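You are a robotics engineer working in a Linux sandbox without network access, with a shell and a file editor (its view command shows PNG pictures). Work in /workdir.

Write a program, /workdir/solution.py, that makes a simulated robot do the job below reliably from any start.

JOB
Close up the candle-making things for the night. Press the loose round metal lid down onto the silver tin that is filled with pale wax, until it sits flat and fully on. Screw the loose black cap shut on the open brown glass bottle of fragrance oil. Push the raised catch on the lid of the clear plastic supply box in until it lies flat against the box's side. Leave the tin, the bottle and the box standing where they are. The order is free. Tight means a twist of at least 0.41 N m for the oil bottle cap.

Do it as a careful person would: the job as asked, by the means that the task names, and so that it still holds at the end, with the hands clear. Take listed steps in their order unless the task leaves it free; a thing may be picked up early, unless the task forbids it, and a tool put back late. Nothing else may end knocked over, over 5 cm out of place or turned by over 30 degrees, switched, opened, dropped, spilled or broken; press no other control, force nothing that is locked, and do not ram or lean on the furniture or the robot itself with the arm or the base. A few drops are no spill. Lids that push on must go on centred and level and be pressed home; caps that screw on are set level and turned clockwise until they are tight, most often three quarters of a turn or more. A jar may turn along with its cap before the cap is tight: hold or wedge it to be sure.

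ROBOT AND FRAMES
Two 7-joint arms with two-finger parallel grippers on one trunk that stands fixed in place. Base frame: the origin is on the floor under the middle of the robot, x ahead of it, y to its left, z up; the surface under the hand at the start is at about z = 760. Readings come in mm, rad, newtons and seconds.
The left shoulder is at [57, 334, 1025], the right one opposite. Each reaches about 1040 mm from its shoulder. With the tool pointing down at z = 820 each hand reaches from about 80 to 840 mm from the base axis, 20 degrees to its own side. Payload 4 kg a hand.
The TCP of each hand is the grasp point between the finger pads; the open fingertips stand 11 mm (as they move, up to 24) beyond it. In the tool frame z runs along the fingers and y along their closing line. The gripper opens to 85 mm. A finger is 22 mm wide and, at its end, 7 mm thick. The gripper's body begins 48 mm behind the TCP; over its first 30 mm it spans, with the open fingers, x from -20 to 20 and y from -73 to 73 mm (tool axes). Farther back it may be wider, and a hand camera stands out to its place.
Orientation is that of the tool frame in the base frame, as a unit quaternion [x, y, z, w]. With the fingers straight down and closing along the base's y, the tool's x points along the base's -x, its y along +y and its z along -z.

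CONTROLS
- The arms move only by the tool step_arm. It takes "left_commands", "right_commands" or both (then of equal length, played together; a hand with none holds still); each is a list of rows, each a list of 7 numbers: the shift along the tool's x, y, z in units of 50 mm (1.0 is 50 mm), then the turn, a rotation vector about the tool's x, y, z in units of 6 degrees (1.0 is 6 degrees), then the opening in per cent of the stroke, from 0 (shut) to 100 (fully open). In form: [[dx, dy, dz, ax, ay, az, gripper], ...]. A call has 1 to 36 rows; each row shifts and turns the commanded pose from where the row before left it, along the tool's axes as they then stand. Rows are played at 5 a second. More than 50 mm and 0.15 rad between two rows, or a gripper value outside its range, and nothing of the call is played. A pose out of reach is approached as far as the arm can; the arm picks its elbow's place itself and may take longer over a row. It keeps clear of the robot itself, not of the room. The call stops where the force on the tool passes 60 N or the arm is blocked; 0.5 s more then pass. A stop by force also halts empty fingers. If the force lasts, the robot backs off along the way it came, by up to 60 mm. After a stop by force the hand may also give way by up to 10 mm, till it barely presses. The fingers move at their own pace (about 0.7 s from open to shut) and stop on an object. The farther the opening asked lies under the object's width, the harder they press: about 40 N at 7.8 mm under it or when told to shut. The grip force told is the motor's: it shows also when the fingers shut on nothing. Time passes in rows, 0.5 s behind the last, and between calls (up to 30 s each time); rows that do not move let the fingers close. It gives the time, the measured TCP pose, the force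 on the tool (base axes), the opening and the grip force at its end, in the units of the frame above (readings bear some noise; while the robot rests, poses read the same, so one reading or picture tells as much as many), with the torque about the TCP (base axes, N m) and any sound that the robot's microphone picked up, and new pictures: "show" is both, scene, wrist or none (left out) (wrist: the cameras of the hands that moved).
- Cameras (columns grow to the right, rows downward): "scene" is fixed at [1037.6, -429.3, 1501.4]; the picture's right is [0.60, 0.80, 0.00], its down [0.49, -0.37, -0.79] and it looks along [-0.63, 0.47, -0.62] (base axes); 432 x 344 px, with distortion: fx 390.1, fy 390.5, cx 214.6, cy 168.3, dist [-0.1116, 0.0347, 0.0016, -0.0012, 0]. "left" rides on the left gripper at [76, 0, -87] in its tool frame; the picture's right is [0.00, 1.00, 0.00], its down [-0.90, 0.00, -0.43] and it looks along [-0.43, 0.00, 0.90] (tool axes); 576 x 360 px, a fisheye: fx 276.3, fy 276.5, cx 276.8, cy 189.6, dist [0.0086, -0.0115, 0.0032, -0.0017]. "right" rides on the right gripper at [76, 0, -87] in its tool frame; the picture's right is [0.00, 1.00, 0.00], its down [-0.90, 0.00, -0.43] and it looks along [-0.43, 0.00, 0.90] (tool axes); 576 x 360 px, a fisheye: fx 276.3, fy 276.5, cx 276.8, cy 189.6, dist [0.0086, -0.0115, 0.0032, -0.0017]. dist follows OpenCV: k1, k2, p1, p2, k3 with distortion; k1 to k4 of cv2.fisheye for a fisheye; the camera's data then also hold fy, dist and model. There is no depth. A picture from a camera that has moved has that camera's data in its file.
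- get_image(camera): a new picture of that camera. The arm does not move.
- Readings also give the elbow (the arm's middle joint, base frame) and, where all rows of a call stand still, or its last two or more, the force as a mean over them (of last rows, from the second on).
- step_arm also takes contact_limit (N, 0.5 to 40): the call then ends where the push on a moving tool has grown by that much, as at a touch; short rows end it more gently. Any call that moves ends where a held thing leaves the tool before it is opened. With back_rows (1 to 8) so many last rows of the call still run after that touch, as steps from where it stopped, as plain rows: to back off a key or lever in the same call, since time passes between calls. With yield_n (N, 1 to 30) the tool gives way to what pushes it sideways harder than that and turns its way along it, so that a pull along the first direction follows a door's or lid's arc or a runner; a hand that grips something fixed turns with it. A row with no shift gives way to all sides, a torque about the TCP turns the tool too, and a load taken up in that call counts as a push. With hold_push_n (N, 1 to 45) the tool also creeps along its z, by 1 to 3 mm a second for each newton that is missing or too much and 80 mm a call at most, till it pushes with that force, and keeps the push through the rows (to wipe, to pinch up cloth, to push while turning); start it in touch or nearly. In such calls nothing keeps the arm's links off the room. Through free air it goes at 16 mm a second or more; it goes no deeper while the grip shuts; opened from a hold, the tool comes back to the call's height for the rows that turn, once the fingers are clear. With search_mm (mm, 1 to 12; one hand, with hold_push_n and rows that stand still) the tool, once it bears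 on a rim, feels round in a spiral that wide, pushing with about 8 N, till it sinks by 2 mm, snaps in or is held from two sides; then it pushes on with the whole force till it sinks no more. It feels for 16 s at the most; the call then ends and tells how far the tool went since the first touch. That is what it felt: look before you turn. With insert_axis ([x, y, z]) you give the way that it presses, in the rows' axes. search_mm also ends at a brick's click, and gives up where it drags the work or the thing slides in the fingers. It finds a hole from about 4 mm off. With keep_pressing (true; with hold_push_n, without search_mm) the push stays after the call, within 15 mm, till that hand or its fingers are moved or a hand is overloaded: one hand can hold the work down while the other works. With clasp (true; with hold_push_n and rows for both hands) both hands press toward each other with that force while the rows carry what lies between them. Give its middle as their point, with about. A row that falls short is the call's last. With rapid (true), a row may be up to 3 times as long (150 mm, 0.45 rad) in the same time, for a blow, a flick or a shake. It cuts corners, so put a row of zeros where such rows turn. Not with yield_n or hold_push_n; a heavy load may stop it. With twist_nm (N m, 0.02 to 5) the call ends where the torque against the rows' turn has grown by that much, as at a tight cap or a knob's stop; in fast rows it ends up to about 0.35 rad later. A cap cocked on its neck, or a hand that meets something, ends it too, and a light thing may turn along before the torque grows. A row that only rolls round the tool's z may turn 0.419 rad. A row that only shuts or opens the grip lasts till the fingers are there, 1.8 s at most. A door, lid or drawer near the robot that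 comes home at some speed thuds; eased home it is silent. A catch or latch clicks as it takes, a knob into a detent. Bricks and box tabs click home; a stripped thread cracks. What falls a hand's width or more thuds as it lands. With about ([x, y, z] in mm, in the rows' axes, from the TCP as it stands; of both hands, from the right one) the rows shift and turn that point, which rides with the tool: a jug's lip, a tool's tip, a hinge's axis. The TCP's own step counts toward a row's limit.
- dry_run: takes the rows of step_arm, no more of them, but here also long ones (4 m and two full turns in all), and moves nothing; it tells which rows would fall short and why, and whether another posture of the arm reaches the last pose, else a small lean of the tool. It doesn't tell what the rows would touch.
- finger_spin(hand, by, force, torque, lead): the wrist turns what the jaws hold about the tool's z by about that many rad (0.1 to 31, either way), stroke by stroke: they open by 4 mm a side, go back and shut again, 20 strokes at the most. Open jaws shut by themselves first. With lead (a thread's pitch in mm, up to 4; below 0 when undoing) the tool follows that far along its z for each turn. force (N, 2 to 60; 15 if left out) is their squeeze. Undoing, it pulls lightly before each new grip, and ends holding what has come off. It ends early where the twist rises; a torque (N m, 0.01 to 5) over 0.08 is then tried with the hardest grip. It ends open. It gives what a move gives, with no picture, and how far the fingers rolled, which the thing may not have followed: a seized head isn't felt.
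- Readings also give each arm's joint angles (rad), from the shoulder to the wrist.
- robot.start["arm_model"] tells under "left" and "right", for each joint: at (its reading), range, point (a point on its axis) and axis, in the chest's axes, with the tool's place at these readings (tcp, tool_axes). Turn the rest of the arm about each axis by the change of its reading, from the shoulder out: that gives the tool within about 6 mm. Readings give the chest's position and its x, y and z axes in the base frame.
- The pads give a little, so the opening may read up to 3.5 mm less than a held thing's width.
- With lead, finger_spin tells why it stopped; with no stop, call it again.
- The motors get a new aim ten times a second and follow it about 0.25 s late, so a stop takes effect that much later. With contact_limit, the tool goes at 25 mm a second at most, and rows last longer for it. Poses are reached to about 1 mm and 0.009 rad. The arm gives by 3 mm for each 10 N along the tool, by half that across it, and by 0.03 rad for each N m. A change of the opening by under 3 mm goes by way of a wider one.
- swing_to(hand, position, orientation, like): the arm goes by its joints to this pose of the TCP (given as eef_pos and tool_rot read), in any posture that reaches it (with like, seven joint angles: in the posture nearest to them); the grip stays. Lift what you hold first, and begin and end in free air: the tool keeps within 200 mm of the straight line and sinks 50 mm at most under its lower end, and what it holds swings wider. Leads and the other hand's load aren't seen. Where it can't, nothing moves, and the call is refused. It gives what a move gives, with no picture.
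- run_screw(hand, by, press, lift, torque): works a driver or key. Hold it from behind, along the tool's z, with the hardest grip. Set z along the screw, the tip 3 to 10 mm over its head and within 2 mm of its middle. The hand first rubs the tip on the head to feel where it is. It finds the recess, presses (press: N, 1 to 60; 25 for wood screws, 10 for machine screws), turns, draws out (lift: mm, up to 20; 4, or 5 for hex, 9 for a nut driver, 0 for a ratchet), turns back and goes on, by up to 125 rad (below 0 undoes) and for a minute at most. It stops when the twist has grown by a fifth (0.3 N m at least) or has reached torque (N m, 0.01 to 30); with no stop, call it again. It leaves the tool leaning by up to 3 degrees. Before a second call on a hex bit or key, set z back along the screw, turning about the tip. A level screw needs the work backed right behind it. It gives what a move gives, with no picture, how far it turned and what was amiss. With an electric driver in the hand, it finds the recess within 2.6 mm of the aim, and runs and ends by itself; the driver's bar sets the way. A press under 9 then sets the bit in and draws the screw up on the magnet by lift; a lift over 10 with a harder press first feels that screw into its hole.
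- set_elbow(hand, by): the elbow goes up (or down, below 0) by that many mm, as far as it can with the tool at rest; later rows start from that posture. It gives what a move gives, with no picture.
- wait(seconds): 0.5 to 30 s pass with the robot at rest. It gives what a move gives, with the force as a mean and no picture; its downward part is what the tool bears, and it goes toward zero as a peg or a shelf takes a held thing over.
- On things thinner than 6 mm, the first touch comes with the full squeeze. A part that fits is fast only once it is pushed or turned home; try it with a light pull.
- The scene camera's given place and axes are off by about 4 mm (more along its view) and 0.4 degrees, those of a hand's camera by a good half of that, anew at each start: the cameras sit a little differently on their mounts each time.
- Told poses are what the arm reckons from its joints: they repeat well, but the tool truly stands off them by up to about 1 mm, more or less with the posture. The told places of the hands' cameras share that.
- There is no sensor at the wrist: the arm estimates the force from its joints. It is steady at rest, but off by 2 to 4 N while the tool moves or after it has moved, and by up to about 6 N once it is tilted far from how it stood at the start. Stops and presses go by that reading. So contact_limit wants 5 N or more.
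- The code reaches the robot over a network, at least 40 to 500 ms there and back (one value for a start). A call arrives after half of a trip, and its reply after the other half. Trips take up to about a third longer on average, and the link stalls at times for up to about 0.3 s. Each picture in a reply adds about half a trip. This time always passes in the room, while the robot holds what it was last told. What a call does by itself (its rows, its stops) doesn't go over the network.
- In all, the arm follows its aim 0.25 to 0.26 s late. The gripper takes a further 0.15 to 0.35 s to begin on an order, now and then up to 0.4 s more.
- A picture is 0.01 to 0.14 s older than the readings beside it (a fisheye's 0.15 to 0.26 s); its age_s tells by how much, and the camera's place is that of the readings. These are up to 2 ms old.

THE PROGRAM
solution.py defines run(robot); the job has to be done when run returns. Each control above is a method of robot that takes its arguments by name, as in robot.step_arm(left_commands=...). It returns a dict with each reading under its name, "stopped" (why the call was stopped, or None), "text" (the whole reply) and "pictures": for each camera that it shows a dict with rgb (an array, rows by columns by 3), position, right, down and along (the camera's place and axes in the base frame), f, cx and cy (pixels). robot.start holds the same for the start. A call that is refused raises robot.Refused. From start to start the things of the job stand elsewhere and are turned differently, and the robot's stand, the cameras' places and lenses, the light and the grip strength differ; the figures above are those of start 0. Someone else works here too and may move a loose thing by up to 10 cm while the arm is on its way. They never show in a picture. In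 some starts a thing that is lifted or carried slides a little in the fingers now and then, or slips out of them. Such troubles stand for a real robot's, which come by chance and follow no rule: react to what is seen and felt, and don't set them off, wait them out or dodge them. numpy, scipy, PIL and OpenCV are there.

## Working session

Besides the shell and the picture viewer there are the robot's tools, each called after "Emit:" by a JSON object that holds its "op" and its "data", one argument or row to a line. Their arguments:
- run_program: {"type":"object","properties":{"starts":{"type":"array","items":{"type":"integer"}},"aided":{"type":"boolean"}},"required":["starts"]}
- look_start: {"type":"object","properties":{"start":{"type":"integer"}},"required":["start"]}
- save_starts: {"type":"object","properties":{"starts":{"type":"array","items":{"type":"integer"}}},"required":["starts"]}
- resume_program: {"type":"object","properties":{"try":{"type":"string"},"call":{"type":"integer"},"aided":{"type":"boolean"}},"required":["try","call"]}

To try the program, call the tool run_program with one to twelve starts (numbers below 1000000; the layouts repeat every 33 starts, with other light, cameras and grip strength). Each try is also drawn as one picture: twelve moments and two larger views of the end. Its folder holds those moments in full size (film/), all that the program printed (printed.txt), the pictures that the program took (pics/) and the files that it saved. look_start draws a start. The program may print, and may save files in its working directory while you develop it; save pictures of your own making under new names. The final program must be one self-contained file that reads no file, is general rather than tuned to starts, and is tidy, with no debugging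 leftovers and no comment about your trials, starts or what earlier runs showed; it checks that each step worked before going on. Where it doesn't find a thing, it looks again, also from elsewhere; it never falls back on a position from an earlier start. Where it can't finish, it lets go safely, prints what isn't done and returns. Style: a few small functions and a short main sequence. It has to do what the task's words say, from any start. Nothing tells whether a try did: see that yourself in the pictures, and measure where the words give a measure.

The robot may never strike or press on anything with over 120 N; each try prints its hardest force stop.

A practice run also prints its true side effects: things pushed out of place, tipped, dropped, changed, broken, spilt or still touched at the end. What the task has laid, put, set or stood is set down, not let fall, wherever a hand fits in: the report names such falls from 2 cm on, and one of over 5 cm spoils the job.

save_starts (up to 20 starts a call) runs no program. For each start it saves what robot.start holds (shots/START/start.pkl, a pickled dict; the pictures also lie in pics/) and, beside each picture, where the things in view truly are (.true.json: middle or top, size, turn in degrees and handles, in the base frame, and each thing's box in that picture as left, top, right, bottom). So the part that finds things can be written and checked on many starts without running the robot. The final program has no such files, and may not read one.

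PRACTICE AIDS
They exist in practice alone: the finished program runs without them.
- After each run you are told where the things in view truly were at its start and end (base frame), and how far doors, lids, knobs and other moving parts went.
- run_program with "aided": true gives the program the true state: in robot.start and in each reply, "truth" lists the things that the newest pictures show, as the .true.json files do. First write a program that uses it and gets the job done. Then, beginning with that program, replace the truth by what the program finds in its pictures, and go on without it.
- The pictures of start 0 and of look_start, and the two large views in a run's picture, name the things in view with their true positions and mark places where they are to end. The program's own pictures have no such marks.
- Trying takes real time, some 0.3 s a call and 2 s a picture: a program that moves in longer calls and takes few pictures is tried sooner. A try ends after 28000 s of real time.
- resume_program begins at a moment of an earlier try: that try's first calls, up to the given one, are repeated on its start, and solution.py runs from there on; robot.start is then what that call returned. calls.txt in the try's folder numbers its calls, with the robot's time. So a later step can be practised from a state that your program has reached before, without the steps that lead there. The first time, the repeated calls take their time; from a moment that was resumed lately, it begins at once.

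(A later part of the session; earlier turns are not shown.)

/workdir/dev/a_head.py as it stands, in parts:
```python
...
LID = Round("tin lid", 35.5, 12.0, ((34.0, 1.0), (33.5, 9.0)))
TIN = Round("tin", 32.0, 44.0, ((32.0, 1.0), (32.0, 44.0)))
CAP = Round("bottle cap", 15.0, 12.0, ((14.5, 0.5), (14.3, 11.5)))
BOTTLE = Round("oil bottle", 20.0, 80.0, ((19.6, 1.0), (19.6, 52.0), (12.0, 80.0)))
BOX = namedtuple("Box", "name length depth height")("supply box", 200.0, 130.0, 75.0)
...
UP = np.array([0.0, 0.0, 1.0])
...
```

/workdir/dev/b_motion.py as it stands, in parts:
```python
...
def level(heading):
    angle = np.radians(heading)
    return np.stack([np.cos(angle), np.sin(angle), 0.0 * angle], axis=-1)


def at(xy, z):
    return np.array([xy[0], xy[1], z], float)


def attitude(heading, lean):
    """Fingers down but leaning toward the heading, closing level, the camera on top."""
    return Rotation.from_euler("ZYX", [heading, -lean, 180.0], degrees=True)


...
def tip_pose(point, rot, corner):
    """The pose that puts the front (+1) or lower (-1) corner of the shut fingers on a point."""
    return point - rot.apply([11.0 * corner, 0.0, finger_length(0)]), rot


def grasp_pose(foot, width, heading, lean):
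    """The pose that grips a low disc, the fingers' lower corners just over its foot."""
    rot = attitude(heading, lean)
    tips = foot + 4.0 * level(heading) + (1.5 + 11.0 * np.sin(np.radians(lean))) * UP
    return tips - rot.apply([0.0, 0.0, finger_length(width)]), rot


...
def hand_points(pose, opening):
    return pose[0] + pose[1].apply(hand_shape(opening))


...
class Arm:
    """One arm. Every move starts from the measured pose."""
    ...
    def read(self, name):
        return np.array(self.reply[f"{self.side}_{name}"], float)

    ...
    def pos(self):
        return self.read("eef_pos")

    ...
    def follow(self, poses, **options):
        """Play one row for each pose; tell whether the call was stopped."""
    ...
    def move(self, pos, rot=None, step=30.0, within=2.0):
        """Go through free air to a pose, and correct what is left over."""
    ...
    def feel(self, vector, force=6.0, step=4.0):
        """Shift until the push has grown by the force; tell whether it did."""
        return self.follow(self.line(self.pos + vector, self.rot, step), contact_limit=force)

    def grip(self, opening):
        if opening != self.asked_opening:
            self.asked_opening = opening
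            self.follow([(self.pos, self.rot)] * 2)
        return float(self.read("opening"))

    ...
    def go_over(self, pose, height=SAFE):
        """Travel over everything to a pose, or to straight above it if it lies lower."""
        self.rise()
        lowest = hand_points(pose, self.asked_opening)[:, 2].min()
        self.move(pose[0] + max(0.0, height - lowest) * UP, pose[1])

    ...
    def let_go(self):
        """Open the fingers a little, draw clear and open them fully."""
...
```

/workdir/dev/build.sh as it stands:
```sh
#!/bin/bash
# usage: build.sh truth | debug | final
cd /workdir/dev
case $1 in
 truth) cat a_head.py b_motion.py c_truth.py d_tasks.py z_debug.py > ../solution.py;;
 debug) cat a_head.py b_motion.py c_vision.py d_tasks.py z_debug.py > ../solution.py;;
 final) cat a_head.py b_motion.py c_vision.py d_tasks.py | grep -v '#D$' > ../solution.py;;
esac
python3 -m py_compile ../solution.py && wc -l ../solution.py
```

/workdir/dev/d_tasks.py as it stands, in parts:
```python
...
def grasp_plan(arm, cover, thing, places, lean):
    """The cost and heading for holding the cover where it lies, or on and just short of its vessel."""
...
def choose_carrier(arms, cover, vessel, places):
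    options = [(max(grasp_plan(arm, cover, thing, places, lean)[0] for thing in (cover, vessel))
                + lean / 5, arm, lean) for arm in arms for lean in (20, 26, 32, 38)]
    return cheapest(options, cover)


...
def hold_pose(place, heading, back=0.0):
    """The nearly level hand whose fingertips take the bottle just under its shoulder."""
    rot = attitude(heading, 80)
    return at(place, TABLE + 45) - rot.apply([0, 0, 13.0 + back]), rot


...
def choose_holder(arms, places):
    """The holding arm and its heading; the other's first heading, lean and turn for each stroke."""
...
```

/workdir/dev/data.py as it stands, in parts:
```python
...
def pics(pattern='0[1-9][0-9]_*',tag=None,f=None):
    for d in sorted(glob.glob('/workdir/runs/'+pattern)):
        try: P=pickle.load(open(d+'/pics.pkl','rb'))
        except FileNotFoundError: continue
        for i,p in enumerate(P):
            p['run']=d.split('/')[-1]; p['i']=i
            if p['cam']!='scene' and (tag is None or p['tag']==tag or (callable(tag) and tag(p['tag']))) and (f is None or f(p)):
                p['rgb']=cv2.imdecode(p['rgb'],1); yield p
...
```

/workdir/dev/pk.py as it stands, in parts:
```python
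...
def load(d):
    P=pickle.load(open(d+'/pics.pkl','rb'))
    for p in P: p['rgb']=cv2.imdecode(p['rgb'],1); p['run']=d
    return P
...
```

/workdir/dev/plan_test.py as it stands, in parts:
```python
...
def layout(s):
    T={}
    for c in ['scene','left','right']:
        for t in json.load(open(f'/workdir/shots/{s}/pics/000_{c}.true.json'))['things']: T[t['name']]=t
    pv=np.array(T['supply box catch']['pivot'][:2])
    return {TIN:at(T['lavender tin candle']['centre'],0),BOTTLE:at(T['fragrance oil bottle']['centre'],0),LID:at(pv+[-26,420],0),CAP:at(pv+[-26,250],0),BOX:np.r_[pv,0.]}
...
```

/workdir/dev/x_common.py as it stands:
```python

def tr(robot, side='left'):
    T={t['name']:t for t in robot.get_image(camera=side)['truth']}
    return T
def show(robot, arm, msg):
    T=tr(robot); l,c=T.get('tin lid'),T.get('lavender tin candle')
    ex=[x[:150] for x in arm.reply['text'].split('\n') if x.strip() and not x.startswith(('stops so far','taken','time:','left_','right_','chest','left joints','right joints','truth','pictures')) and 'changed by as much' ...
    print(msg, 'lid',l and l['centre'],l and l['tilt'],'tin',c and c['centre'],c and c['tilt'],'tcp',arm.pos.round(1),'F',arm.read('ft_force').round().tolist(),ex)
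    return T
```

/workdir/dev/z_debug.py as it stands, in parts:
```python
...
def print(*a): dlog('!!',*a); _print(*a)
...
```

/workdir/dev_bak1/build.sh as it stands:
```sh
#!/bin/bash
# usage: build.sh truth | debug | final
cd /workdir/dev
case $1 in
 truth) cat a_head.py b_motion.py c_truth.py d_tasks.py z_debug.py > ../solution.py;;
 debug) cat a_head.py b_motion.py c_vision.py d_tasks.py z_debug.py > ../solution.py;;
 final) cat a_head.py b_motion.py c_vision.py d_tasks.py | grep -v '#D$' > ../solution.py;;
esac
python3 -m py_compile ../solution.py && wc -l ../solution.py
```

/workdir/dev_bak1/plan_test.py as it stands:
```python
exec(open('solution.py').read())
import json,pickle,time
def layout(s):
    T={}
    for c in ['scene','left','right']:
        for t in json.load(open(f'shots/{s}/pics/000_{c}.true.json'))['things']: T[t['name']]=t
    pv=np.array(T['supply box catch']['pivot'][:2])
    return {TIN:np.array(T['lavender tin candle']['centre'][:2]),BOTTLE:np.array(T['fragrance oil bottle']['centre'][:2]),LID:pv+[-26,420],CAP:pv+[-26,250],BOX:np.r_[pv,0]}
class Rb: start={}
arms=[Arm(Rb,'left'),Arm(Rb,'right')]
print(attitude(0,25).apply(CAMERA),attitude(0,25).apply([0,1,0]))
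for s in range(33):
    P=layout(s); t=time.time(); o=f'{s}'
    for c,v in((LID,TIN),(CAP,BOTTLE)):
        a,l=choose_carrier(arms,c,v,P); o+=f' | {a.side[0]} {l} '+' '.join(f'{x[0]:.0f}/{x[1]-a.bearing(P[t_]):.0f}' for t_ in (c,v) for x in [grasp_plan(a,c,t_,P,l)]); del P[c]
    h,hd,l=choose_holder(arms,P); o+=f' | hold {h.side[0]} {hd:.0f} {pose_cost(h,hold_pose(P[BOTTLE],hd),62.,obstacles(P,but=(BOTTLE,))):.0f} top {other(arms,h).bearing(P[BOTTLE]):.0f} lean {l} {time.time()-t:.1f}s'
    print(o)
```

```bash
cd /workdir; ls runs/022_start3/pics | head -20; python3 - <<'E'
import cv2,glob,numpy as np
f=sorted(glob.glob('/workdir/runs/022_start3/pics/*left.png'))
ims=[cv2.resize(cv2.imread(x)[120:340,150:410],None,fx=2,fy=2,interpolation=cv2.INTER_CUBIC) for x in f[:6]]
cv2.imwrite('/workdir/dev/v.png',np.vstack([np.hstack(ims[:3]),np.hstack(ims[3:6])]))
E
```

```text
035_left.json
035_left.png
039_left.json
039_left.png
042_left.json
042_left.png
045_left.json
045_left.png
047_left.json
047_left.png
051_left.json
051_left.png
054_left.json
054_left.png
058_left.json
058_left.png
060_left.json
060_left.png
062_left.json
062_left.png
```

View /workdir/dev/v.png

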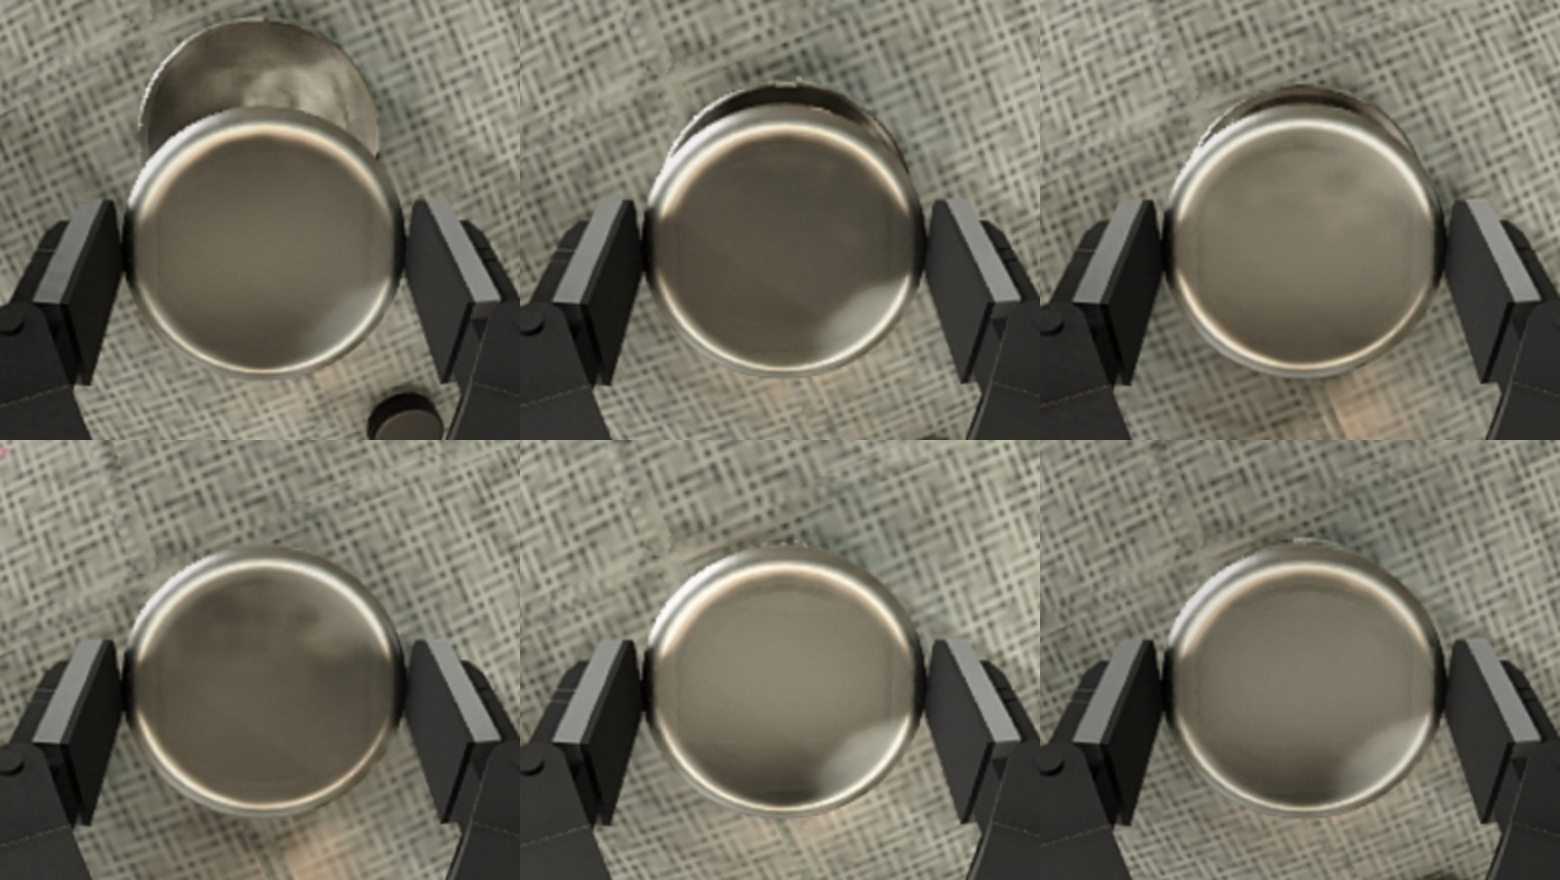

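```bash
cd /workdir; cat > dev/x3.py <<'E'
def run(robot):
    arm=Arm(robot,'left'); arm.asked_opening=0.0
    z=arm.rot.apply([0,0,1]); heading=np.degrees(np.arctan2(z[1],z[0])); f,l=level(heading),level(heading+90)
    rot=attitude(heading,20)
    for ef,el in [(0,4),(0,-3),(0,2),(0,-1),(0,0),(0,0)]:
        T=tr(robot)
        lid,tin=np.array(T['tin lid']['centre']),np.array(T['lavender tin candle']['centre'])
        off=lid-6*UP-arm.pos
        on=at(tin,804)-off+ef*f+el*l
        arm.move(on+4*UP,rot,within=1.0)
        arm.feel(-14*UP,5.0,1.5); z0=arm.pos[2]; show(robot,arm,f'{ef} {el} touch')
        arm.feel(-40*UP,28.0,2); T=show(robot,arm,f'   press {z0-arm.pos[2]:.1f}')
        if T['tin lid']['centre'][2]<804: break
        arm.move(arm.pos+15*UP,rot,step=4.0)
E
cat dev/a_head.py dev/b_motion.py dev/x_common.py dev/x3.py > solution.py
```

```text
(no output)
```

Emit:
{"op": "resume_program", "data": {
  "try": "020_start3",
  "call": 25,
  "aided": true
}}

```text
start 3: the program ran to its end; ended at 117 s after 47 calls; force stops 0; side effects: frosted candle/cap is still touched; picture: runs/023_start3/film.png
truly, at the start (base frame, mm): lavender tin candle middle [712.0, 35.0, 782.0], turned 123.0 degrees; fragrance oil bottle middle [588.0, -75.0, 800.0], turned -108.0 degrees; supply box catch middle [598.0, -220.0, 813.0], turned to 80.0 degrees (shut 0.0, open 80.0); dye bottle cap middle [639.0, -289.0, 805.0], turned -176.0 degrees; dye bottle middle [638.0, -272.0, 805.0], turned -176.0 degrees; tin lid middle [580.0, 200.0, 766.0], turned -90.0 degrees; supply box lid middle [669.0, -220.0, 829.0], turned to -0.0 degrees (shut 0.0, open 115.0); dye bottle cap middle [630.0, -294.0, 774.0], turned 3.0 degrees; dye bottle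 cap middle [637.0, -217.0, 805.0], turned -178.0 degrees; dye bottle middle [629.0, -277.0, 774.0], turned 3.0 degrees; long tealight wick middle [672.0, -260.0, 810.0], turned -90.0 degrees; oil bottle cap middle [580.0, 30.0, 766.0], turned -90.0 degrees; dye bottle cap middle [657.0, -298.0, 774.0], turned 2.0 degrees; dye bottle middle [637.0, -200.0, 805.0], turned -178.0 degrees; long tealight wick middle [700.0, -282.0, 810.0], turned -90.0 degrees; dye bottle middle [657.0, -281.0, 774.0], turned 2.0 degrees
truly, at the end (base frame, mm): lavender tin candle middle [719.0, 23.0, 795.0], turned 113.0 degrees; fragrance oil bottle middle [588.0, -75.0, 800.0], turned -108.0 degrees; supply box catch middle [598.0, -220.0, 813.0], turned to 80.0 degrees (shut 0.0, open 80.0); tin lid middle [721.0, 23.0, 820.0], turned -99.0 degrees; tabbed wick middle [786.0, 146.0, 790.0], turned -90.0 degrees; oil bottle cap middle [580.0, 30.0, 766.0], turned -90.0 degrees; beeswax lump middle [675.0, -151.0, 774.0], turned -90.0 degrees; tabbed wick middle [822.0, 171.0, 790.0], turned -90.0 degrees; long tealight wick middle [638.0, -148.0, 810.0], turned -90.0 degrees; dye bottle middle [637.0, -155.0, 774.0], turned 172.0 degrees; wick centring bar middle [875.0, 140.0, 761.0], turned -85.0 degrees; dye bottle middle [679.0, -181.0, 805.0], turned 12.0 degrees; tabbed wick middle [832.0, 193.0, 790.0], turned -90.0 degrees; tabbed wick middle [795.0, 212.0, 790.0], turned -90.0 degrees; dye bottle cap middle [634.0, -172.0, 774.0], turned 172.0 degrees; dye bottle middle [709.0, -199.0, 805.0], turned 0.0 degrees
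truly, parts that move: supply box catch turns from 0 (shut) to 80 (open) degrees: 80 at the start, 80 to 80 on the way, 80 at the end; supply box lid turns from 0 (shut) to 115 (open) degrees: -0 at the start, -0 to -0 on the way, -0 at the end
0 4 touch lid [714.0, 39.0, 810.0] 0 tin [712.0, 35.0, 782.0] 0 tcp [711.9  39.  830.6] F [1.0, -2.0, 0.0] []
   press 8.3 lid [717.0, 38.0, 809.0] 5 tin [713.0, 34.0, 782.0] 0 tcp [715.6  37.3 822.3] F [-2.0, -1.0, 4.0] []
0 -3 touch lid [712.0, 31.0, 813.0] 5 tin [713.0, 34.0, 782.0] 0 tcp [710.7  30.5 826.2] F [0.0, -3.0, 1.0] []
   press 6.5 lid [715.0, 30.0, 810.0] 2 tin [715.0, 33.0, 782.0] 0 tcp [713.6  29.5 819.7] F [0.0, -2.0, 2.0] []
0 2 touch lid [716.0, 35.0, 811.0] 2 tin [715.0, 33.0, 782.0] 0 tcp [715.4  33.9 821.1] F [1.0, -3.0, 0.0] []
   press 19.3 lid [718.0, 34.0, 807.0] 16 tin [716.0, 32.0, 782.0] 0 tcp [718.6  32.5 801.8] F [-4.0, 1.0, 24.0] []
0 -1 touch lid [716.0, 31.0, 808.0] 16 tin [714.0, 29.0, 782.0] 0 tcp [716.5  29.5 802.1] F [1.0, -1.0, 2.0] []
   press 17.1 lid [719.0, 30.0, 807.0] 15 tin [716.0, 28.0, 782.0] 0 tcp [721.4  26.8 785. ] F [-0.0, -0.0, 25.0] []
0 0 touch lid [718.0, 27.0, 808.0] 16 tin [716.0, 25.0, 782.0] 0 tcp [720.   24.1 786.1] F [0.0, -1.0, 2.0] []
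   press 3.7 lid [721.0, 25.0, 806.0] 13 tin [719.0, 24.0, 782.0] 0 tcp [722.9  21.3 782.4] F [-1.0, -2.0, 3.0] []
0 0 touch lid [719.0, 24.0, 808.0] 13 tin [717.0, 24.0, 783.0] 2 tcp [721.3  21.3 783.4] F [-1.0, -1.0, 0.0] []
   press 2.0 lid [720.0, 23.0, 806.0] 12 tin [718.0, 23.0, 782.0] 0 tcp [722.7  20.  781.4] F [-1.0, 1.0, 1.0] []
```

```bash
cd /workdir; cat > dev/x4.py <<'E'
def run(robot):
    arm=Arm(robot,'left'); arm.asked_opening=0.0
    z=arm.rot.apply([0,0,1]); heading=np.degrees(np.arctan2(z[1],z[0])); f,l=level(heading),level(heading+90)
    rot=attitude(heading,20)
    ef,el=0,0
    T=tr(robot)
    lid,tin=np.array(T['tin lid']['centre']),np.array(T['lavender tin candle']['centre'])
    off=lid-6*UP-arm.pos
    on=at(tin,804)-off+ef*f+el*l
    arm.move(on+4*UP,rot,within=1.0)
    arm.feel(-14*UP,5.0,1.5); show(robot,arm,f'{ef} {el} touch')
    arm.let_go(); T=show(robot,arm,'released')
    pos,rot=tip_pose(at(T['tin lid']['centre'],816),attitude(heading,14),-1)
    arm.grip(0.0); arm.go_over((pos,rot)); arm.move(pos+5*UP,rot,within=1.0)
    for F in (6,10,14,18,22,26,32,40):
        arm.follow([(arm.pos,arm.rot)]*12,hold_push_n=F); T=show(robot,arm,f'F{F} {(arm.pos-pos).round(1)}')
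        if T['tin lid']['centre'][2]<801: break
E
cat dev/a_head.py dev/b_motion.py dev/x_common.py dev/x4.py > solution.py
```

```text
(no output)
```

Emit:
{"op": "resume_program", "data": {
  "try": "020_start3",
  "call": 25,
  "aided": true
}}

```text
start 3: the program ran to its end; ended at 90 s after 27 calls; force stops 0; side effects: frosted candle/cap is still touched; picture: runs/024_start3/film.png
truly, at the start (base frame, mm): lavender tin candle middle [712.0, 35.0, 782.0], turned 123.0 degrees; fragrance oil bottle middle [588.0, -75.0, 800.0], turned -108.0 degrees; supply box catch middle [598.0, -220.0, 813.0], turned to 80.0 degrees (shut 0.0, open 80.0); dye bottle cap middle [639.0, -289.0, 805.0], turned -176.0 degrees; dye bottle middle [638.0, -272.0, 805.0], turned -176.0 degrees; tin lid middle [580.0, 200.0, 766.0], turned -90.0 degrees; supply box lid middle [669.0, -220.0, 829.0], turned to -0.0 degrees (shut 0.0, open 115.0); dye bottle cap middle [630.0, -294.0, 774.0], turned 3.0 degrees; dye bottle cap middle [637.0, -217.0, 805.0], turned -178.0 degrees; dye bottle middle [629.0, -277.0, 774.0], turned 3.0 degrees; long tealight wick middle [672.0, -260.0, 810.0], turned -90.0 degrees; oil bottle cap middle [580.0, 30.0, 766.0], turned -90.0 degrees; dye bottle cap middle [657.0, -298.0, 774.0], turned 2.0 degrees; dye bottle middle [637.0, -200.0, 805.0], turned -178.0 degrees; long tealight wick middle [700.0, -282.0, 810.0], turned -90.0 degrees; dye bottle middle [657.0, -281.0, 774.0], turned 2.0 degrees
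truly, at the end (base frame, mm): lavender tin candle middle [711.0, 35.0, 782.0], turned 123.0 degrees; fragrance oil bottle middle [588.0, -75.0, 800.0], turned -108.0 degrees; supply box catch middle [598.0, -220.0, 813.0], turned to 80.0 degrees (shut 0.0, open 80.0); tin lid middle [735.0, 28.0, 803.0], turned -97.0 degrees; tabbed wick middle [786.0, 146.0, 790.0], turned -90.0 degrees; tabbed wick middle [822.0, 171.0, 790.0], turned -90.0 degrees; oil bottle cap middle [580.0, 30.0, 766.0], turned -90.0 degrees; wick centring bar middle [875.0, 140.0, 761.0], turned -85.0 degrees; tabbed wick middle [832.0, 193.0, 790.0], turned -90.0 degrees; beeswax lump middle [675.0, -151.0, 774.0], turned -90.0 degrees; tabbed wick middle [795.0, 212.0, 790.0], turned -90.0 degrees; long tealight wick middle [638.0, -148.0, 810.0], turned -90.0 degrees; wick centring bar middle [905.0, 140.0, 761.0], turned -94.0 degrees; dye bottle middle [637.0, -155.0, 774.0], turned 172.0 degrees; dye bottle middle [679.0, -181.0, 805.0], turned 12.0 degrees; dye bottle middle [709.0, -199.0, 805.0], turned 0.0 degrees
truly, parts that move: supply box catch turns from 0 (shut) to 80 (open) degrees: 80 at the start, 80 to 80 on the way, 80 at the end; supply box lid turns from 0 (shut) to 115 (open) degrees: -0 at the start, -0 to -0 on the way, -0 at the end
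0 0 touch lid [713.0, 35.0, 810.0] 1 tin [712.0, 35.0, 782.0] 0 tcp [710.2  35.2 828.4] F [-1.0, -2.0, 0.0] []
released lid [712.0, 35.0, 810.0] 0 tin [712.0, 35.0, 782.0] 0 tcp [709.8  35.2 873.6] F [-1.0, -2.0, -0.0] []
F6 [ 4.8 -1.3 -2.9] lid [715.0, 34.0, 808.0] 15 tin [712.0, 35.0, 782.0] 0 tcp [721.4  31.7 838.6] F [3.0, -3.0, 6.0] []
F10 [ 6.4 -2.  -3.9] lid [716.0, 34.0, 807.0] 17 tin [712.0, 35.0, 782.0] 0 tcp [723.   31.  837.6] F [0.0, -2.0, 10.0] []
F14 [ 8.  -2.8 -4.7] lid [718.0, 33.0, 807.0] 17 tin [712.0, 35.0, 782.0] 0 tcp [724.6  30.2 836.8] F [0.0, -3.0, 14.0] []
F18 [10.4 -3.5 -5.1] lid [720.0, 32.0, 806.0] 18 tin [712.0, 35.0, 782.0] 0 tcp [727.   29.5 836.4] F [1.0, -3.0, 19.0] []
F22 [12.6 -4.3 -5.4] lid [722.0, 32.0, 806.0] 19 tin [712.0, 35.0, 782.0] 0 tcp [729.2  28.7 836.1] F [2.0, -1.0, 22.0] []
F26 [15.7 -5.3 -6.1] lid [726.0, 31.0, 806.0] 21 tin [712.0, 34.0, 782.0] 0 tcp [732.3  27.7 835.4] F [1.0, -0.0, 26.0] []
F32 [19.6 -6.2 -7. ] lid [729.0, 30.0, 805.0] 24 tin [712.0, 34.0, 782.0] 0 tcp [736.2  26.8 834.5] F [2.0, 0.0, 32.0] []
F40 [27.3 -8.5 -9.8] lid [735.0, 28.0, 803.0] 34 tin [711.0, 35.0, 782.0] 0 tcp [743.9  24.5 831.7] F [-0.0, -1.0, 2.0] ['stopped in row 12 (left hand): the arm was blocked; the commanded pose is now the measured one']
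```

```bash
cd /workdir; sed -i "s/'lid',l and l\['centre'\],l and l\['tilt'\],'tin',c and c\['centre'\],c and c\['tilt'\],'tcp',arm.pos.round(1)/'lid',l and [*map(int,l['centre']),'t',l['tilt'],'y',int(l['yaw'])],'tin',c and [*map(int,c['centre']),'t',c['tilt'],'y',int(c['yaw'])],'rel',l and c and (c['yaw']-l['yaw']+15)%30-15,'tcp',arm.pos.round(1)/" dev/x_common.py
cat > dev/x5.py <<'E'
def run(robot):
    arm=Arm(robot,'left'); arm.asked_opening=0.0
    z=arm.rot.apply([0,0,1]); heading=np.degrees(np.arctan2(z[1],z[0])); f,l=level(heading),level(heading+90)
    rot=attitude(heading,20)
    ef,el=0,0
    T=tr(robot)
    lid,tin=np.array(T['tin lid']['centre']),np.array(T['lavender tin candle']['centre'])
    off=lid-6*UP-arm.pos
    on=at(tin,804)-off+ef*f+el*l
    arm.move(on+4*UP,rot,within=1.0)
    arm.feel(-14*UP,5.0,1.5); show(robot,arm,f'{ef} {el} touch')
    axis=at(arm.pos+off,0)
    for k in range(8):
        turns=[Rotation.from_euler('z',a,degrees=True) for a in (1.5,3,4.5,4.5)]
        arm.follow([(axis+t.apply(arm.pos-axis),t*arm.rot) for t in turns],hold_push_n=6,insert_axis=arm.rot.inv().apply(-UP).tolist())
        T=show(robot,arm,f'tw{k}')
        if T['tin lid']['centre'][2]<803: break
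E
cat dev/a_head.py dev/b_motion.py dev/x_common.py dev/x5.py > solution.py
```

```text
(no output)
```

Emit:
{"op": "resume_program", "data": {
  "try": "020_start3",
  "call": 25,
  "aided": true
}}

```text
start 3: the program ran to its end; ended at 69 s after 20 calls; force stops 0; side effects: frosted candle/cap is still touched; picture: runs/025_start3/film.png
truly, at the start (base frame, mm): lavender tin candle middle [712.0, 35.0, 782.0], turned 123.0 degrees; fragrance oil bottle middle [588.0, -75.0, 800.0], turned -108.0 degrees; supply box catch middle [598.0, -220.0, 813.0], turned to 80.0 degrees (shut 0.0, open 80.0); dye bottle cap middle [639.0, -289.0, 805.0], turned -176.0 degrees; dye bottle middle [638.0, -272.0, 805.0], turned -176.0 degrees; tin lid middle [580.0, 200.0, 766.0], turned -90.0 degrees; supply box lid middle [669.0, -220.0, 829.0], turned to -0.0 degrees (shut 0.0, open 115.0); dye bottle cap middle [630.0, -294.0, 774.0], turned 3.0 degrees; dye bottle cap middle [637.0, -217.0, 805.0], turned -178.0 degrees; dye bottle middle [629.0, -277.0, 774.0], turned 3.0 degrees; long tealight wick middle [672.0, -260.0, 810.0], turned -90.0 degrees; oil bottle cap middle [580.0, 30.0, 766.0], turned -90.0 degrees; dye bottle cap middle [657.0, -298.0, 774.0], turned 2.0 degrees; dye bottle middle [637.0, -200.0, 805.0], turned -178.0 degrees; long tealight wick middle [700.0, -282.0, 810.0], turned -90.0 degrees; dye bottle middle [657.0, -281.0, 774.0], turned 2.0 degrees
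truly, at the end (base frame, mm): lavender tin candle middle [711.0, 32.0, 782.0], turned 137.0 degrees; fragrance oil bottle middle [588.0, -75.0, 800.0], turned -108.0 degrees; supply box catch middle [598.0, -220.0, 813.0], turned to 80.0 degrees (shut 0.0, open 80.0); tin lid middle [713.0, 37.0, 810.0], turned -62.0 degrees; tabbed wick middle [786.0, 146.0, 790.0], turned -90.0 degrees; oil bottle cap middle [580.0, 30.0, 766.0], turned -90.0 degrees; tabbed wick middle [822.0, 171.0, 790.0], turned -90.0 degrees; beeswax lump middle [675.0, -151.0, 774.0], turned -90.0 degrees; long tealight wick middle [638.0, -148.0, 810.0], turned -90.0 degrees; tabbed wick middle [795.0, 212.0, 790.0], turned -90.0 degrees; tabbed wick middle [832.0, 193.0, 790.0], turned -90.0 degrees; wick centring bar middle [875.0, 140.0, 761.0], turned -85.0 degrees; dye bottle middle [637.0, -155.0, 774.0], turned 172.0 degrees; dye bottle middle [679.0, -181.0, 805.0], turned 12.0 degrees; dye bottle cap middle [634.0, -172.0, 774.0], turned 172.0 degrees; dye bottle middle [709.0, -199.0, 805.0], turned 0.0 degrees
truly, parts that move: supply box catch turns from 0 (shut) to 80 (open) degrees: 80 at the start, 80 to 80 on the way, 80 at the end; supply box lid turns from 0 (shut) to 115 (open) degrees: -0 at the start, -0 to -0 on the way, -0 at the end
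0 0 touch lid [713, 35, 810, 't', 0, 'y', -99] tin [712, 35, 782, 't', 0, 'y', 123] rel 12.0 tcp [710.3  35.3 826.8] F [0.0, -2.0, 0.0] []
tw0 lid [714, 36, 810, 't', 0, 'y', -94] tin [712, 35, 782, 't', 0, 'y', 124] rel 8.0 tcp [711.5  35.8 826.5] F [1.0, -1.0, 7.0] []
tw1 lid [714, 36, 810, 't', 0, 'y', -90] tin [712, 34, 782, 't', 0, 'y', 126] rel 6.0 tcp [711.2  35.8 826.5] F [-1.0, -1.0, 6.0] []
tw2 lid [713, 36, 810, 't', 0, 'y', -85] tin [711, 34, 782, 't', 0, 'y', 128] rel 3.0 tcp [710.8  35.7 826.5] F [-0.0, -1.0, 6.0] []
tw3 lid [713, 36, 810, 't', 0, 'y', -81] tin [711, 34, 782, 't', 0, 'y', 131] rel 2.0 tcp [711.   35.4 826.5] F [-1.0, -2.0, 4.0] []
tw4 lid [713, 37, 810, 't', 0, 'y', -76] tin [711, 34, 782, 't', 0, 'y', 132] rel -2.0 tcp [710.7  35.8 826.5] F [-1.0, -2.0, 6.0] []
tw5 lid [713, 36, 810, 't', 0, 'y', -72] tin [711, 33, 782, 't', 0, 'y', 133] rel -5.0 tcp [711.   35.7 826.4] F [-0.0, -2.0, 5.0] []
tw6 lid [713, 37, 810, 't', 1, 'y', -67] tin [711, 33, 782, 't', 0, 'y', 135] rel -8.0 tcp [711.   36.1 826.4] F [-1.0, -1.0, 6.0] []
tw7 lid [713, 37, 810, 't', 0, 'y', -62] tin [711, 32, 782, 't', 0, 'y', 137] rel -11.0 tcp [710.5  35.6 826.4] F [-1.0, -1.0, 6.0] []
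```

```bash
cd /workdir; cat > dev/x6.py <<'E'
def path(arm, poses, step=2.0):
    out=[]; pos,rot=arm.pos,arm.rot
    for p,r in poses:
        turn=(rot.inv()*r).as_rotvec(); n=1+int(max(np.linalg.norm(p-pos)/step,np.linalg.norm(turn)/0.03))
        out+=[(pos+k/n*(p-pos),rot*Rotation.from_rotvec(k/n*turn)) for k in range(1,n+1)]
        pos,rot=p,r
    return out+out[-1:]
def run(robot):
    arm=Arm(robot,'left'); arm.asked_opening=0.0
    z=arm.rot.apply([0,0,1]); h0=np.degrees(np.arctan2(z[1],z[0]))
    for k,psi in enumerate([2,4,6,8,10,12]):
        side=1 if k%2==0 else -1
        heading=h0+psi; f,l=level(heading),level(heading+90); rot=attitude(heading,20)
        T=tr(robot)
        lid,tin=np.array(T['tin lid']['centre']),np.array(T['lavender tin candle']['centre'])
        off=arm.rot.inv().apply(lid-6*UP-arm.pos)
        rim=at(tin,804)+l*[1.5,1.5,-1.5,-1.5][k%4]
        def pose(s,dz,tilt):
            r=attitude(heading,20+side*tilt); return rim+side*s*f+dz*UP-r.apply(off),r
        arm.move(*pose(-6,5,0),within=1.0)
        arm.feel(-14*UP,5.0,1.5); rim[2]+=arm.pos[2]-pose(0,0,0)[0][2]; z0=arm.pos[2]
        arm.follow(path(arm,[pose(-6,3,0),pose(-6,3,12),pose(2,3,12)])); show(robot,arm,f'psi {psi} side {side} hooked')
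        arm.follow(path(arm,[pose(3,-2,2)])); show(robot,arm,f'    level {z0-arm.pos[2]:.1f}')
        arm.feel(-14*UP,8.0,1.5); T=show(robot,arm,f'    press {z0-arm.pos[2]:.1f}')
        if T['tin lid']['centre'][2]<805: break
        arm.move(arm.pos+12*UP,rot,step=4.0)
E
cat dev/a_head.py dev/b_motion.py dev/x_common.py dev/x6.py > solution.py; grep -h -E "sunk" runs/014_start{7,8}/log.txt | cut -c1-110 | head -30 | awk 'NR%4==1'
```

```text
[26] sunk -1.8 True [ 0.8 -1.5  1.8] lid [783, 148, 808] y-89 t6; candle [782, 148, 782] y-173 t1; cap [680, 3
[41] sunk -0.1 True [0.4 0.3 0.1] lid [728, 262, 810] y-82 t1; candle [726, 262, 782] y25 t0; cap [630, 30, 76
[272] sunk 0.1 True [ 1.5  0.3 -0.1] lid [728, 263, 810] y-82 t0; candle [726, 263, 782] y25 t0; bottle [599, 
[304] sunk -0.1 True [ 1.6 -0.7  0.1] lid [729, 261, 810] y-81 t1; candle [727, 262, 782] y25 t0; bottle [599,
[359] sunk -0.5 True [ 1.5 -0.1  0.5] lid [728, 263, 810] y-82 t1; candle [727, 263, 782] y25 t0; bottle [599,
```

Emit:
{"op": "resume_program", "data": {
  "try": "020_start3",
  "call": 25,
  "aided": true
}}

```text
start 3: the program ran to its end; ended at 67 s after 9 calls; force stops 0; side effects: none; picture: runs/026_start3/film.png
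truly, at the start (base frame, mm): lavender tin candle middle [712.0, 35.0, 782.0], turned 123.0 degrees; fragrance oil bottle middle [588.0, -75.0, 800.0], turned -108.0 degrees; supply box catch middle [598.0, -220.0, 813.0], turned to 80.0 degrees (shut 0.0, open 80.0); dye bottle cap middle [639.0, -289.0, 805.0], turned -176.0 degrees; dye bottle middle [638.0, -272.0, 805.0], turned -176.0 degrees; tin lid middle [580.0, 200.0, 766.0], turned -90.0 degrees; supply box lid middle [669.0, -220.0, 829.0], turned to -0.0 degrees (shut 0.0, open 115.0); dye bottle cap middle [630.0, -294.0, 774.0], turned 3.0 degrees; dye bottle cap middle [637.0, -217.0, 805.0], turned -178.0 degrees; dye bottle middle [629.0, -277.0, 774.0], turned 3.0 degrees; long tealight wick middle [672.0, -260.0, 810.0], turned -90.0 degrees; oil bottle cap middle [580.0, 30.0, 766.0], turned -90.0 degrees; dye bottle cap middle [657.0, -298.0, 774.0], turned 2.0 degrees; dye bottle middle [637.0, -200.0, 805.0], turned -178.0 degrees; long tealight wick middle [700.0, -282.0, 810.0], turned -90.0 degrees; dye bottle middle [657.0, -281.0, 774.0], turned 2.0 degrees
truly, at the end (base frame, mm): lavender tin candle middle [712.0, 35.0, 782.0], turned 123.0 degrees; fragrance oil bottle middle [588.0, -75.0, 800.0], turned -108.0 degrees; supply box catch middle [598.0, -220.0, 813.0], turned to 80.0 degrees (shut 0.0, open 80.0); tabbed wick middle [786.0, 146.0, 790.0], turned -90.0 degrees; beeswax lump middle [675.0, -151.0, 774.0], turned -90.0 degrees; dye bottle middle [679.0, -181.0, 805.0], turned 12.0 degrees; tin lid middle [634.0, 93.0, 766.0], turned -146.0 degrees; dye bottle middle [709.0, -199.0, 805.0], turned 0.0 degrees; long tealight wick middle [638.0, -148.0, 810.0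], turned -90.0 degrees; paper towel middle [890.0, -144.0, 760.0], its own corners [[797.0, -28.0, 760.0], [774.0, -237.0, 760.0], [983.0, -260.0, 760.0], [1006.0, -51.0, 760.0]], 100% lying open; tabbed wick middle [822.0, 171.0, 790.0], turned -90.0 degrees; wick centring bar middle [875.0, 140.0, 761.0], turned -85.0 degrees; dye bottle middle [637.0, -155.0, 774.0], turned 172.0 degrees; dye bottle cap middle [682.0, -198.0, 805.0], turned 12.0 degrees; dye bottle middle [706.0, -202.0, 774.0], turned 180.0 degrees; oil bottle cap middle [580.0, 30.0, 766.0], turned -90.0 degrees
truly, parts that move: supply box catch turns from 0 (shut) to 80 (open) degrees: 80 at the start, 80 to 80 on the way, 80 at the end; supply box lid turns from 0 (shut) to 115 (open) degrees: -0 at the start, -0 to -0 on the way, -0 at the end
psi 2 side 1 hooked lid [634, 93, 766, 't', 180, 'y', -146] tin [712, 35, 782, 't', 0, 'y', 123] rel -1.0 tcp [755.2  -4.4 891.8] F [-1.0, -2.0, 0.0] []
    level -1.3 lid [634, 93, 766, 't', 180, 'y', -146] tin [712, 35, 782, 't', 0, 'y', 123] rel -1.0 tcp [770.7 -11.  876.7] F [-1.0, -3.0, 1.0] []
    press 13.2 lid [634, 93, 766, 't', 180, 'y', -146] tin [712, 35, 782, 't', 0, 'y', 123] rel -1.0 tcp [770.7 -11.3 862.2] F [0.0, -2.0, 1.0] []
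```

Emit:
{"op": "resume_program", "data": {
  "try": "020_start3",
  "call": 25,
  "aided": true
}}

```text
start 3: the program ran to its end; ended at 104 s after 39 calls; force stops 0; side effects: frosted candle/cap is still touched; picture: runs/027_start3/film.png
truly, at the start (base frame, mm): lavender tin candle middle [712.0, 35.0, 782.0], turned 123.0 degrees; fragrance oil bottle middle [588.0, -75.0, 800.0], turned -108.0 degrees; supply box catch middle [598.0, -220.0, 813.0], turned to 80.0 degrees (shut 0.0, open 80.0); dye bottle cap middle [639.0, -289.0, 805.0], turned -176.0 degrees; dye bottle middle [638.0, -272.0, 805.0], turned -176.0 degrees; tin lid middle [580.0, 200.0, 766.0], turned -90.0 degrees; supply box lid middle [669.0, -220.0, 829.0], turned to -0.0 degrees (shut 0.0, open 115.0); dye bottle cap middle [630.0, -294.0, 774.0], turned 3.0 degrees; dye bottle cap middle [637.0, -217.0, 805.0], turned -178.0 degrees; dye bottle middle [629.0, -277.0, 774.0], turned 3.0 degrees; long tealight wick middle [672.0, -260.0, 810.0], turned -90.0 degrees; oil bottle cap middle [580.0, 30.0, 766.0], turned -90.0 degrees; dye bottle cap middle [657.0, -298.0, 774.0], turned 2.0 degrees; dye bottle middle [637.0, -200.0, 805.0], turned -178.0 degrees; long tealight wick middle [700.0, -282.0, 810.0], turned -90.0 degrees; dye bottle middle [657.0, -281.0, 774.0], turned 2.0 degrees
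truly, at the end (base frame, mm): lavender tin candle middle [710.0, 33.0, 782.0], turned 119.0 degrees; fragrance oil bottle middle [588.0, -75.0, 800.0], turned -108.0 degrees; supply box catch middle [598.0, -220.0, 813.0], turned to 80.0 degrees (shut 0.0, open 80.0); tin lid middle [710.0, 33.0, 802.0], turned -91.0 degrees; oil bottle cap middle [580.0, 30.0, 766.0], turned -90.0 degrees; tabbed wick middle [786.0, 146.0, 790.0], turned -90.0 degrees; tabbed wick middle [822.0, 171.0, 790.0], turned -90.0 degrees; beeswax lump middle [675.0, -151.0, 774.0], turned -90.0 degrees; long tealight wick middle [638.0, -148.0, 810.0], turned -90.0 degrees; dye bottle middle [637.0, -155.0, 774.0], turned 172.0 degrees; tabbed wick middle [795.0, 212.0, 790.0], turned -90.0 degrees; wick centring bar middle [875.0, 140.0, 761.0], turned -85.0 degrees; tabbed wick middle [832.0, 193.0, 790.0], turned -90.0 degrees; dye bottle middle [679.0, -181.0, 805.0], turned 12.0 degrees; dye bottle cap middle [634.0, -172.0, 774.0], turned 172.0 degrees; dye bottle middle [709.0, -199.0, 805.0], turned 0.0 degrees
truly, parts that move: supply box catch turns from 0 (shut) to 80 (open) degrees: 80 at the start, 80 to 80 on the way, 80 at the end; supply box lid turns from 0 (shut) to 115 (open) degrees: -0 at the start, -0 to -0 on the way, -0 at the end
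psi 2 side 1 hooked lid [713, 36, 813, 't', 12, 'y', -97] tin [715, 34, 782, 't', 0, 'y', 127] rel 14.0 tcp [707.5  36.5 830.3] F [-3.0, -2.0, 2.0] []
    level -0.4 lid [715, 35, 810, 't', 2, 'y', -97] tin [716, 34, 782, 't', 0, 'y', 127] rel 14.0 tcp [712.2  35.4 828.4] F [-1.0, -3.0, 4.0] []
    press -0.1 lid [716, 36, 810, 't', 1, 'y', -97] tin [716, 34, 782, 't', 0, 'y', 127] rel 14.0 tcp [712.8  35.6 828.1] F [-2.0, -2.0, 2.0] []
psi 4 side -1 hooked lid [715, 35, 813, 't', 14, 'y', -95] tin [713, 36, 782, 't', 0, 'y', 126] rel 11.0 tcp [716.2  33.5 830.6] F [1.0, -2.0, 0.0] []
    level 0.0 lid [714, 35, 810, 't', 4, 'y', -94] tin [712, 35, 782, 't', 0, 'y', 126] rel 10.0 tcp [712.2  35.  827.9] F [2.0, -3.0, 2.0] []
    press 0.0 lid [714, 35, 810, 't', 4, 'y', -94] tin [712, 36, 782, 't', 0, 'y', 126] rel 10.0 tcp [712.5  35.1 827.9] F [2.0, -2.0, 2.0] []
psi 6 side 1 hooked lid [712, 35, 813, 't', 11, 'y', -93] tin [714, 34, 782, 't', 0, 'y', 124] rel 7.0 tcp [706.4  35.5 830. ] F [-1.0, -1.0, -1.0] []
    level 0.1 lid [714, 34, 810, 't', 2, 'y', -93] tin [715, 34, 782, 't', 0, 'y', 123] rel 6.0 tcp [711.5  34.2 827.8] F [-1.0, -1.0, 3.0] []
    press 2.0 lid [715, 34, 809, 't', 5, 'y', -93] tin [716, 34, 782, 't', 0, 'y', 123] rel 6.0 tcp [712.1  34.4 825.9] F [-2.0, -1.0, 2.0] []
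psi 8 side -1 hooked lid [711, 32, 815, 't', 12, 'y', -91] tin [710, 32, 782, 't', 0, 'y', 120] rel 1.0 tcp [712.6  30.6 832.2] F [1.0, -2.0, 0.0] []
    level 2.1 lid [709, 34, 809, 't', 2, 'y', -91] tin [709, 33, 782, 't', 0, 'y', 119] rel 0.0 tcp [707.5  33.6 826.2] F [-1.0, -2.0, 1.0] []
    press 9.2 lid [710, 33, 802, 't', 1, 'y', -91] tin [710, 33, 782, 't', 0, 'y', 119] rel 0.0 tcp [708.4  32.7 819.1] F [0.0, -0.0, 2.0] []
```

```bash
cd /workdir; python3 - <<'E'
import json,glob,pickle,numpy as np,collections
seen=collections.defaultdict(set)
def add(things,pv):
    for t in things:
        c=np.array(t['centre']); n=t['name']
        if any(k in n for k in('dye bottle','supply box','lift-out','long tealight','tin lid','oil bottle','lavender')): continue
        seen[n].add((int(round((c[0]-pv[0]+656)/4)*4),int(round((c[1]-pv[1]-220)/4)*4),int(t.get('foot_top_z',[0,0])[1]),tuple(int(v) for v in t.get('size',[0,0,0])[:2])))
for s in range(33):
    T=[]
    for c in ['scene','left','right']: T+=json.load(open(f'shots/{s}/pics/000_{c}.true.json'))['things']
    pv=[t for t in T if t['name']=='supply box catch'][0]['pivot']
    add(T,pv)
for f in glob.glob('runs/02[0]*/pics.pkl')+glob.glob('runs/014*/pics.pkl'):
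    P=pickle.load(open(f,'rb')); pv=None
    for p in P:
        if pv is None and 'supply box catch' in p['truth']: pv=p['truth']['supply box catch']['pivot']
        if pv: add(p['truth'].values(),pv)
for n,v in seen.items():
    v=sorted(v); print(n,len(v),v[:8])
E
```

```text
tabbed wick 4 [(836, 144, 820, (15, 15)), (844, 212, 820, (15, 15)), (872, 172, 820, (15, 15)), (880, 192, 820, (15, 15))]
beeswax lump 2 [(724, -152, 784, (37, 44)), (728, -152, 784, (37, 44))]
fluted tart mould 2 [(864, 272, 780, (57, 57)), (864, 352, 780, (57, 57))]
wick centring bar 2 [(924, 140, 763, (114, 18)), (956, 140, 763, (114, 18))]
gift box lid 1 [(1040, 140, 788, (86, 68))]
candle tin 1 [(860, 552, 804, (64, 64))]
kraft gift box 1 [(1040, 140, 786, (80, 62))]
teaspoon 1 [(1072, 248, 774, (140, 29))]
```

```bash
cd /workdir; python3 - <<'E'
import pickle,cv2,numpy as np
P=pickle.load(open('runs/020_start0/pics.pkl','rb'))
ims=[cv2.cvtColor(cv2.imdecode(p['rgb'],1),cv2.COLOR_RGB2BGR) for p in P[:6]]
cv2.imwrite('dev/v.png',np.vstack([np.hstack(ims[:3]),np.hstack(ims[3:6])]))
E
```

```text
(no output)
```

View /workdir/dev/v.png

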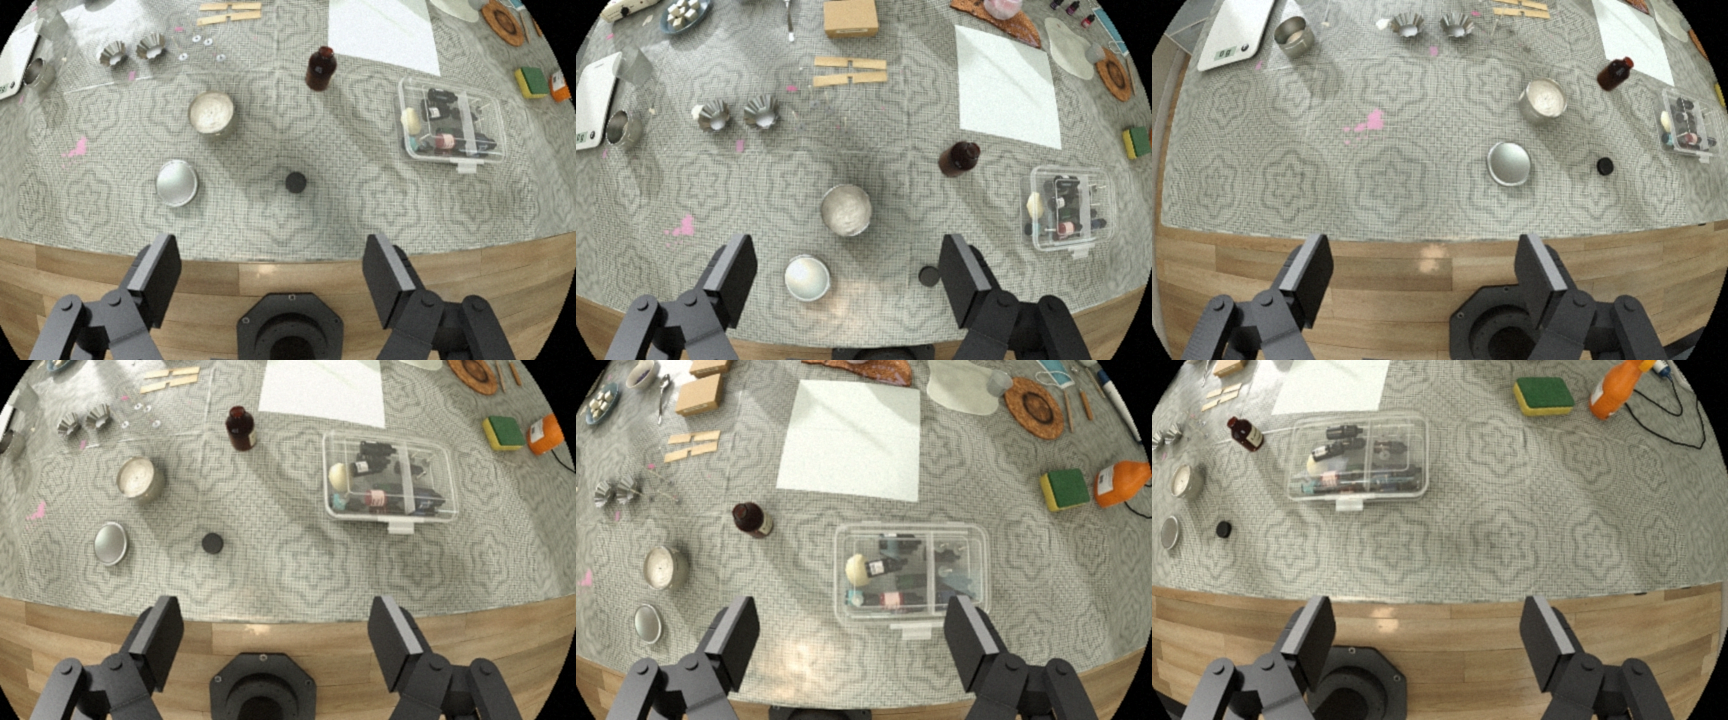

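```bash
cd /workdir; cat > dev/p3.py <<'E'
exec(open('/workdir/dev/plan_test.py').read().split("if __name__")[0])
def clutter(P):
    h=P[BOX][:2]-[656,-220]; pts=[]
    for x,y in [(836,144),(844,212),(872,172),(880,192)]: pts+=[[x+h[0],y+h[1],z] for z in range(760,821,4)]
    for x,y in [(864,272),(864,352)]: pts+=[at(h+[x,y],780)+28*level(a) for a in np.arange(0,360.,10)]
    return spatial.cKDTree(pts)
for s in range(33):
    P=layout(s); C=clutter(P); g=lambda pose,o:int(C.query(hand_points(pose,o))[0].min()); o=f'{s}'
    a,l=choose_carrier(arms,LID,TIN,P); h=grasp_plan(a,LID,TIN,P,l)[1]
    o+=f' lid {min(g(grasp_pose(at(P[TIN],796),71,h+d,l),85.) for d in (-10,0,15))}'
    del P[LID],P[CAP]
    hh,hd,th,l,sw=choose_holder(arms,P)
    o+=f' hold {min(g(hold_pose(P[BOTTLE],hd,b),62.) for b in (0,40))}'
    print(o,end=' | ')
E
dev/build.sh debug; python3 dev/p3.py
```

```text
925 ../solution.pyTraceback (most recent call last):
  File "/workdir/dev/p3.py", line 14, in <module>
    print(o,end=' | ')
    ~~~~~^^^^^^^^^^^^^
TypeError: print() got an unexpected keyword argument 'end'
```

```bash
cd /workdir; sed -i "s/print(o,end=' | ')/_print(o,end=' | ')/" dev/p3.py; python3 dev/p3.py
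```

```text
0 lid 90 hold 102 | 1 lid 86 hold 117 | 2 lid 51 hold 112 | 3 lid 64 hold 171 | 4 lid 86 hold 90 | 5 lid 36 hold 203 | 6 lid 39 hold 141 | 7 lid 84 hold 122 | 8 lid 94 hold 201 | 9 lid 66 hold 167 | 10 lid 51 hold 33 | 11 lid 100 hold 129 | 12 lid 36 hold 143 | 13 lid 102 hold 138 | 14 lid 234 hold 4 | 15 lid 75 hold 124 | 16 lid 178 hold 88 | 17 lid 46 hold 133 | 18 lid 196 hold 183 | 19 lid 65 hold 143 | 20 lid 142 hold 243 | 21 lid 106 hold 81 | 22 lid 45 hold 257 | 23 lid 102 hold 101 | 24 lid 53 hold 101 | 25 lid 87 hold 186 | 26 lid 50 hold 123 | 27 lid 51 hold 40 | 28 lid 104 hold 215 | 29 lid 45 hold 163 | 30 lid 52 hold 254 | 31 lid 86 hold 164 | 32 lid 112 hold 40 | 
```

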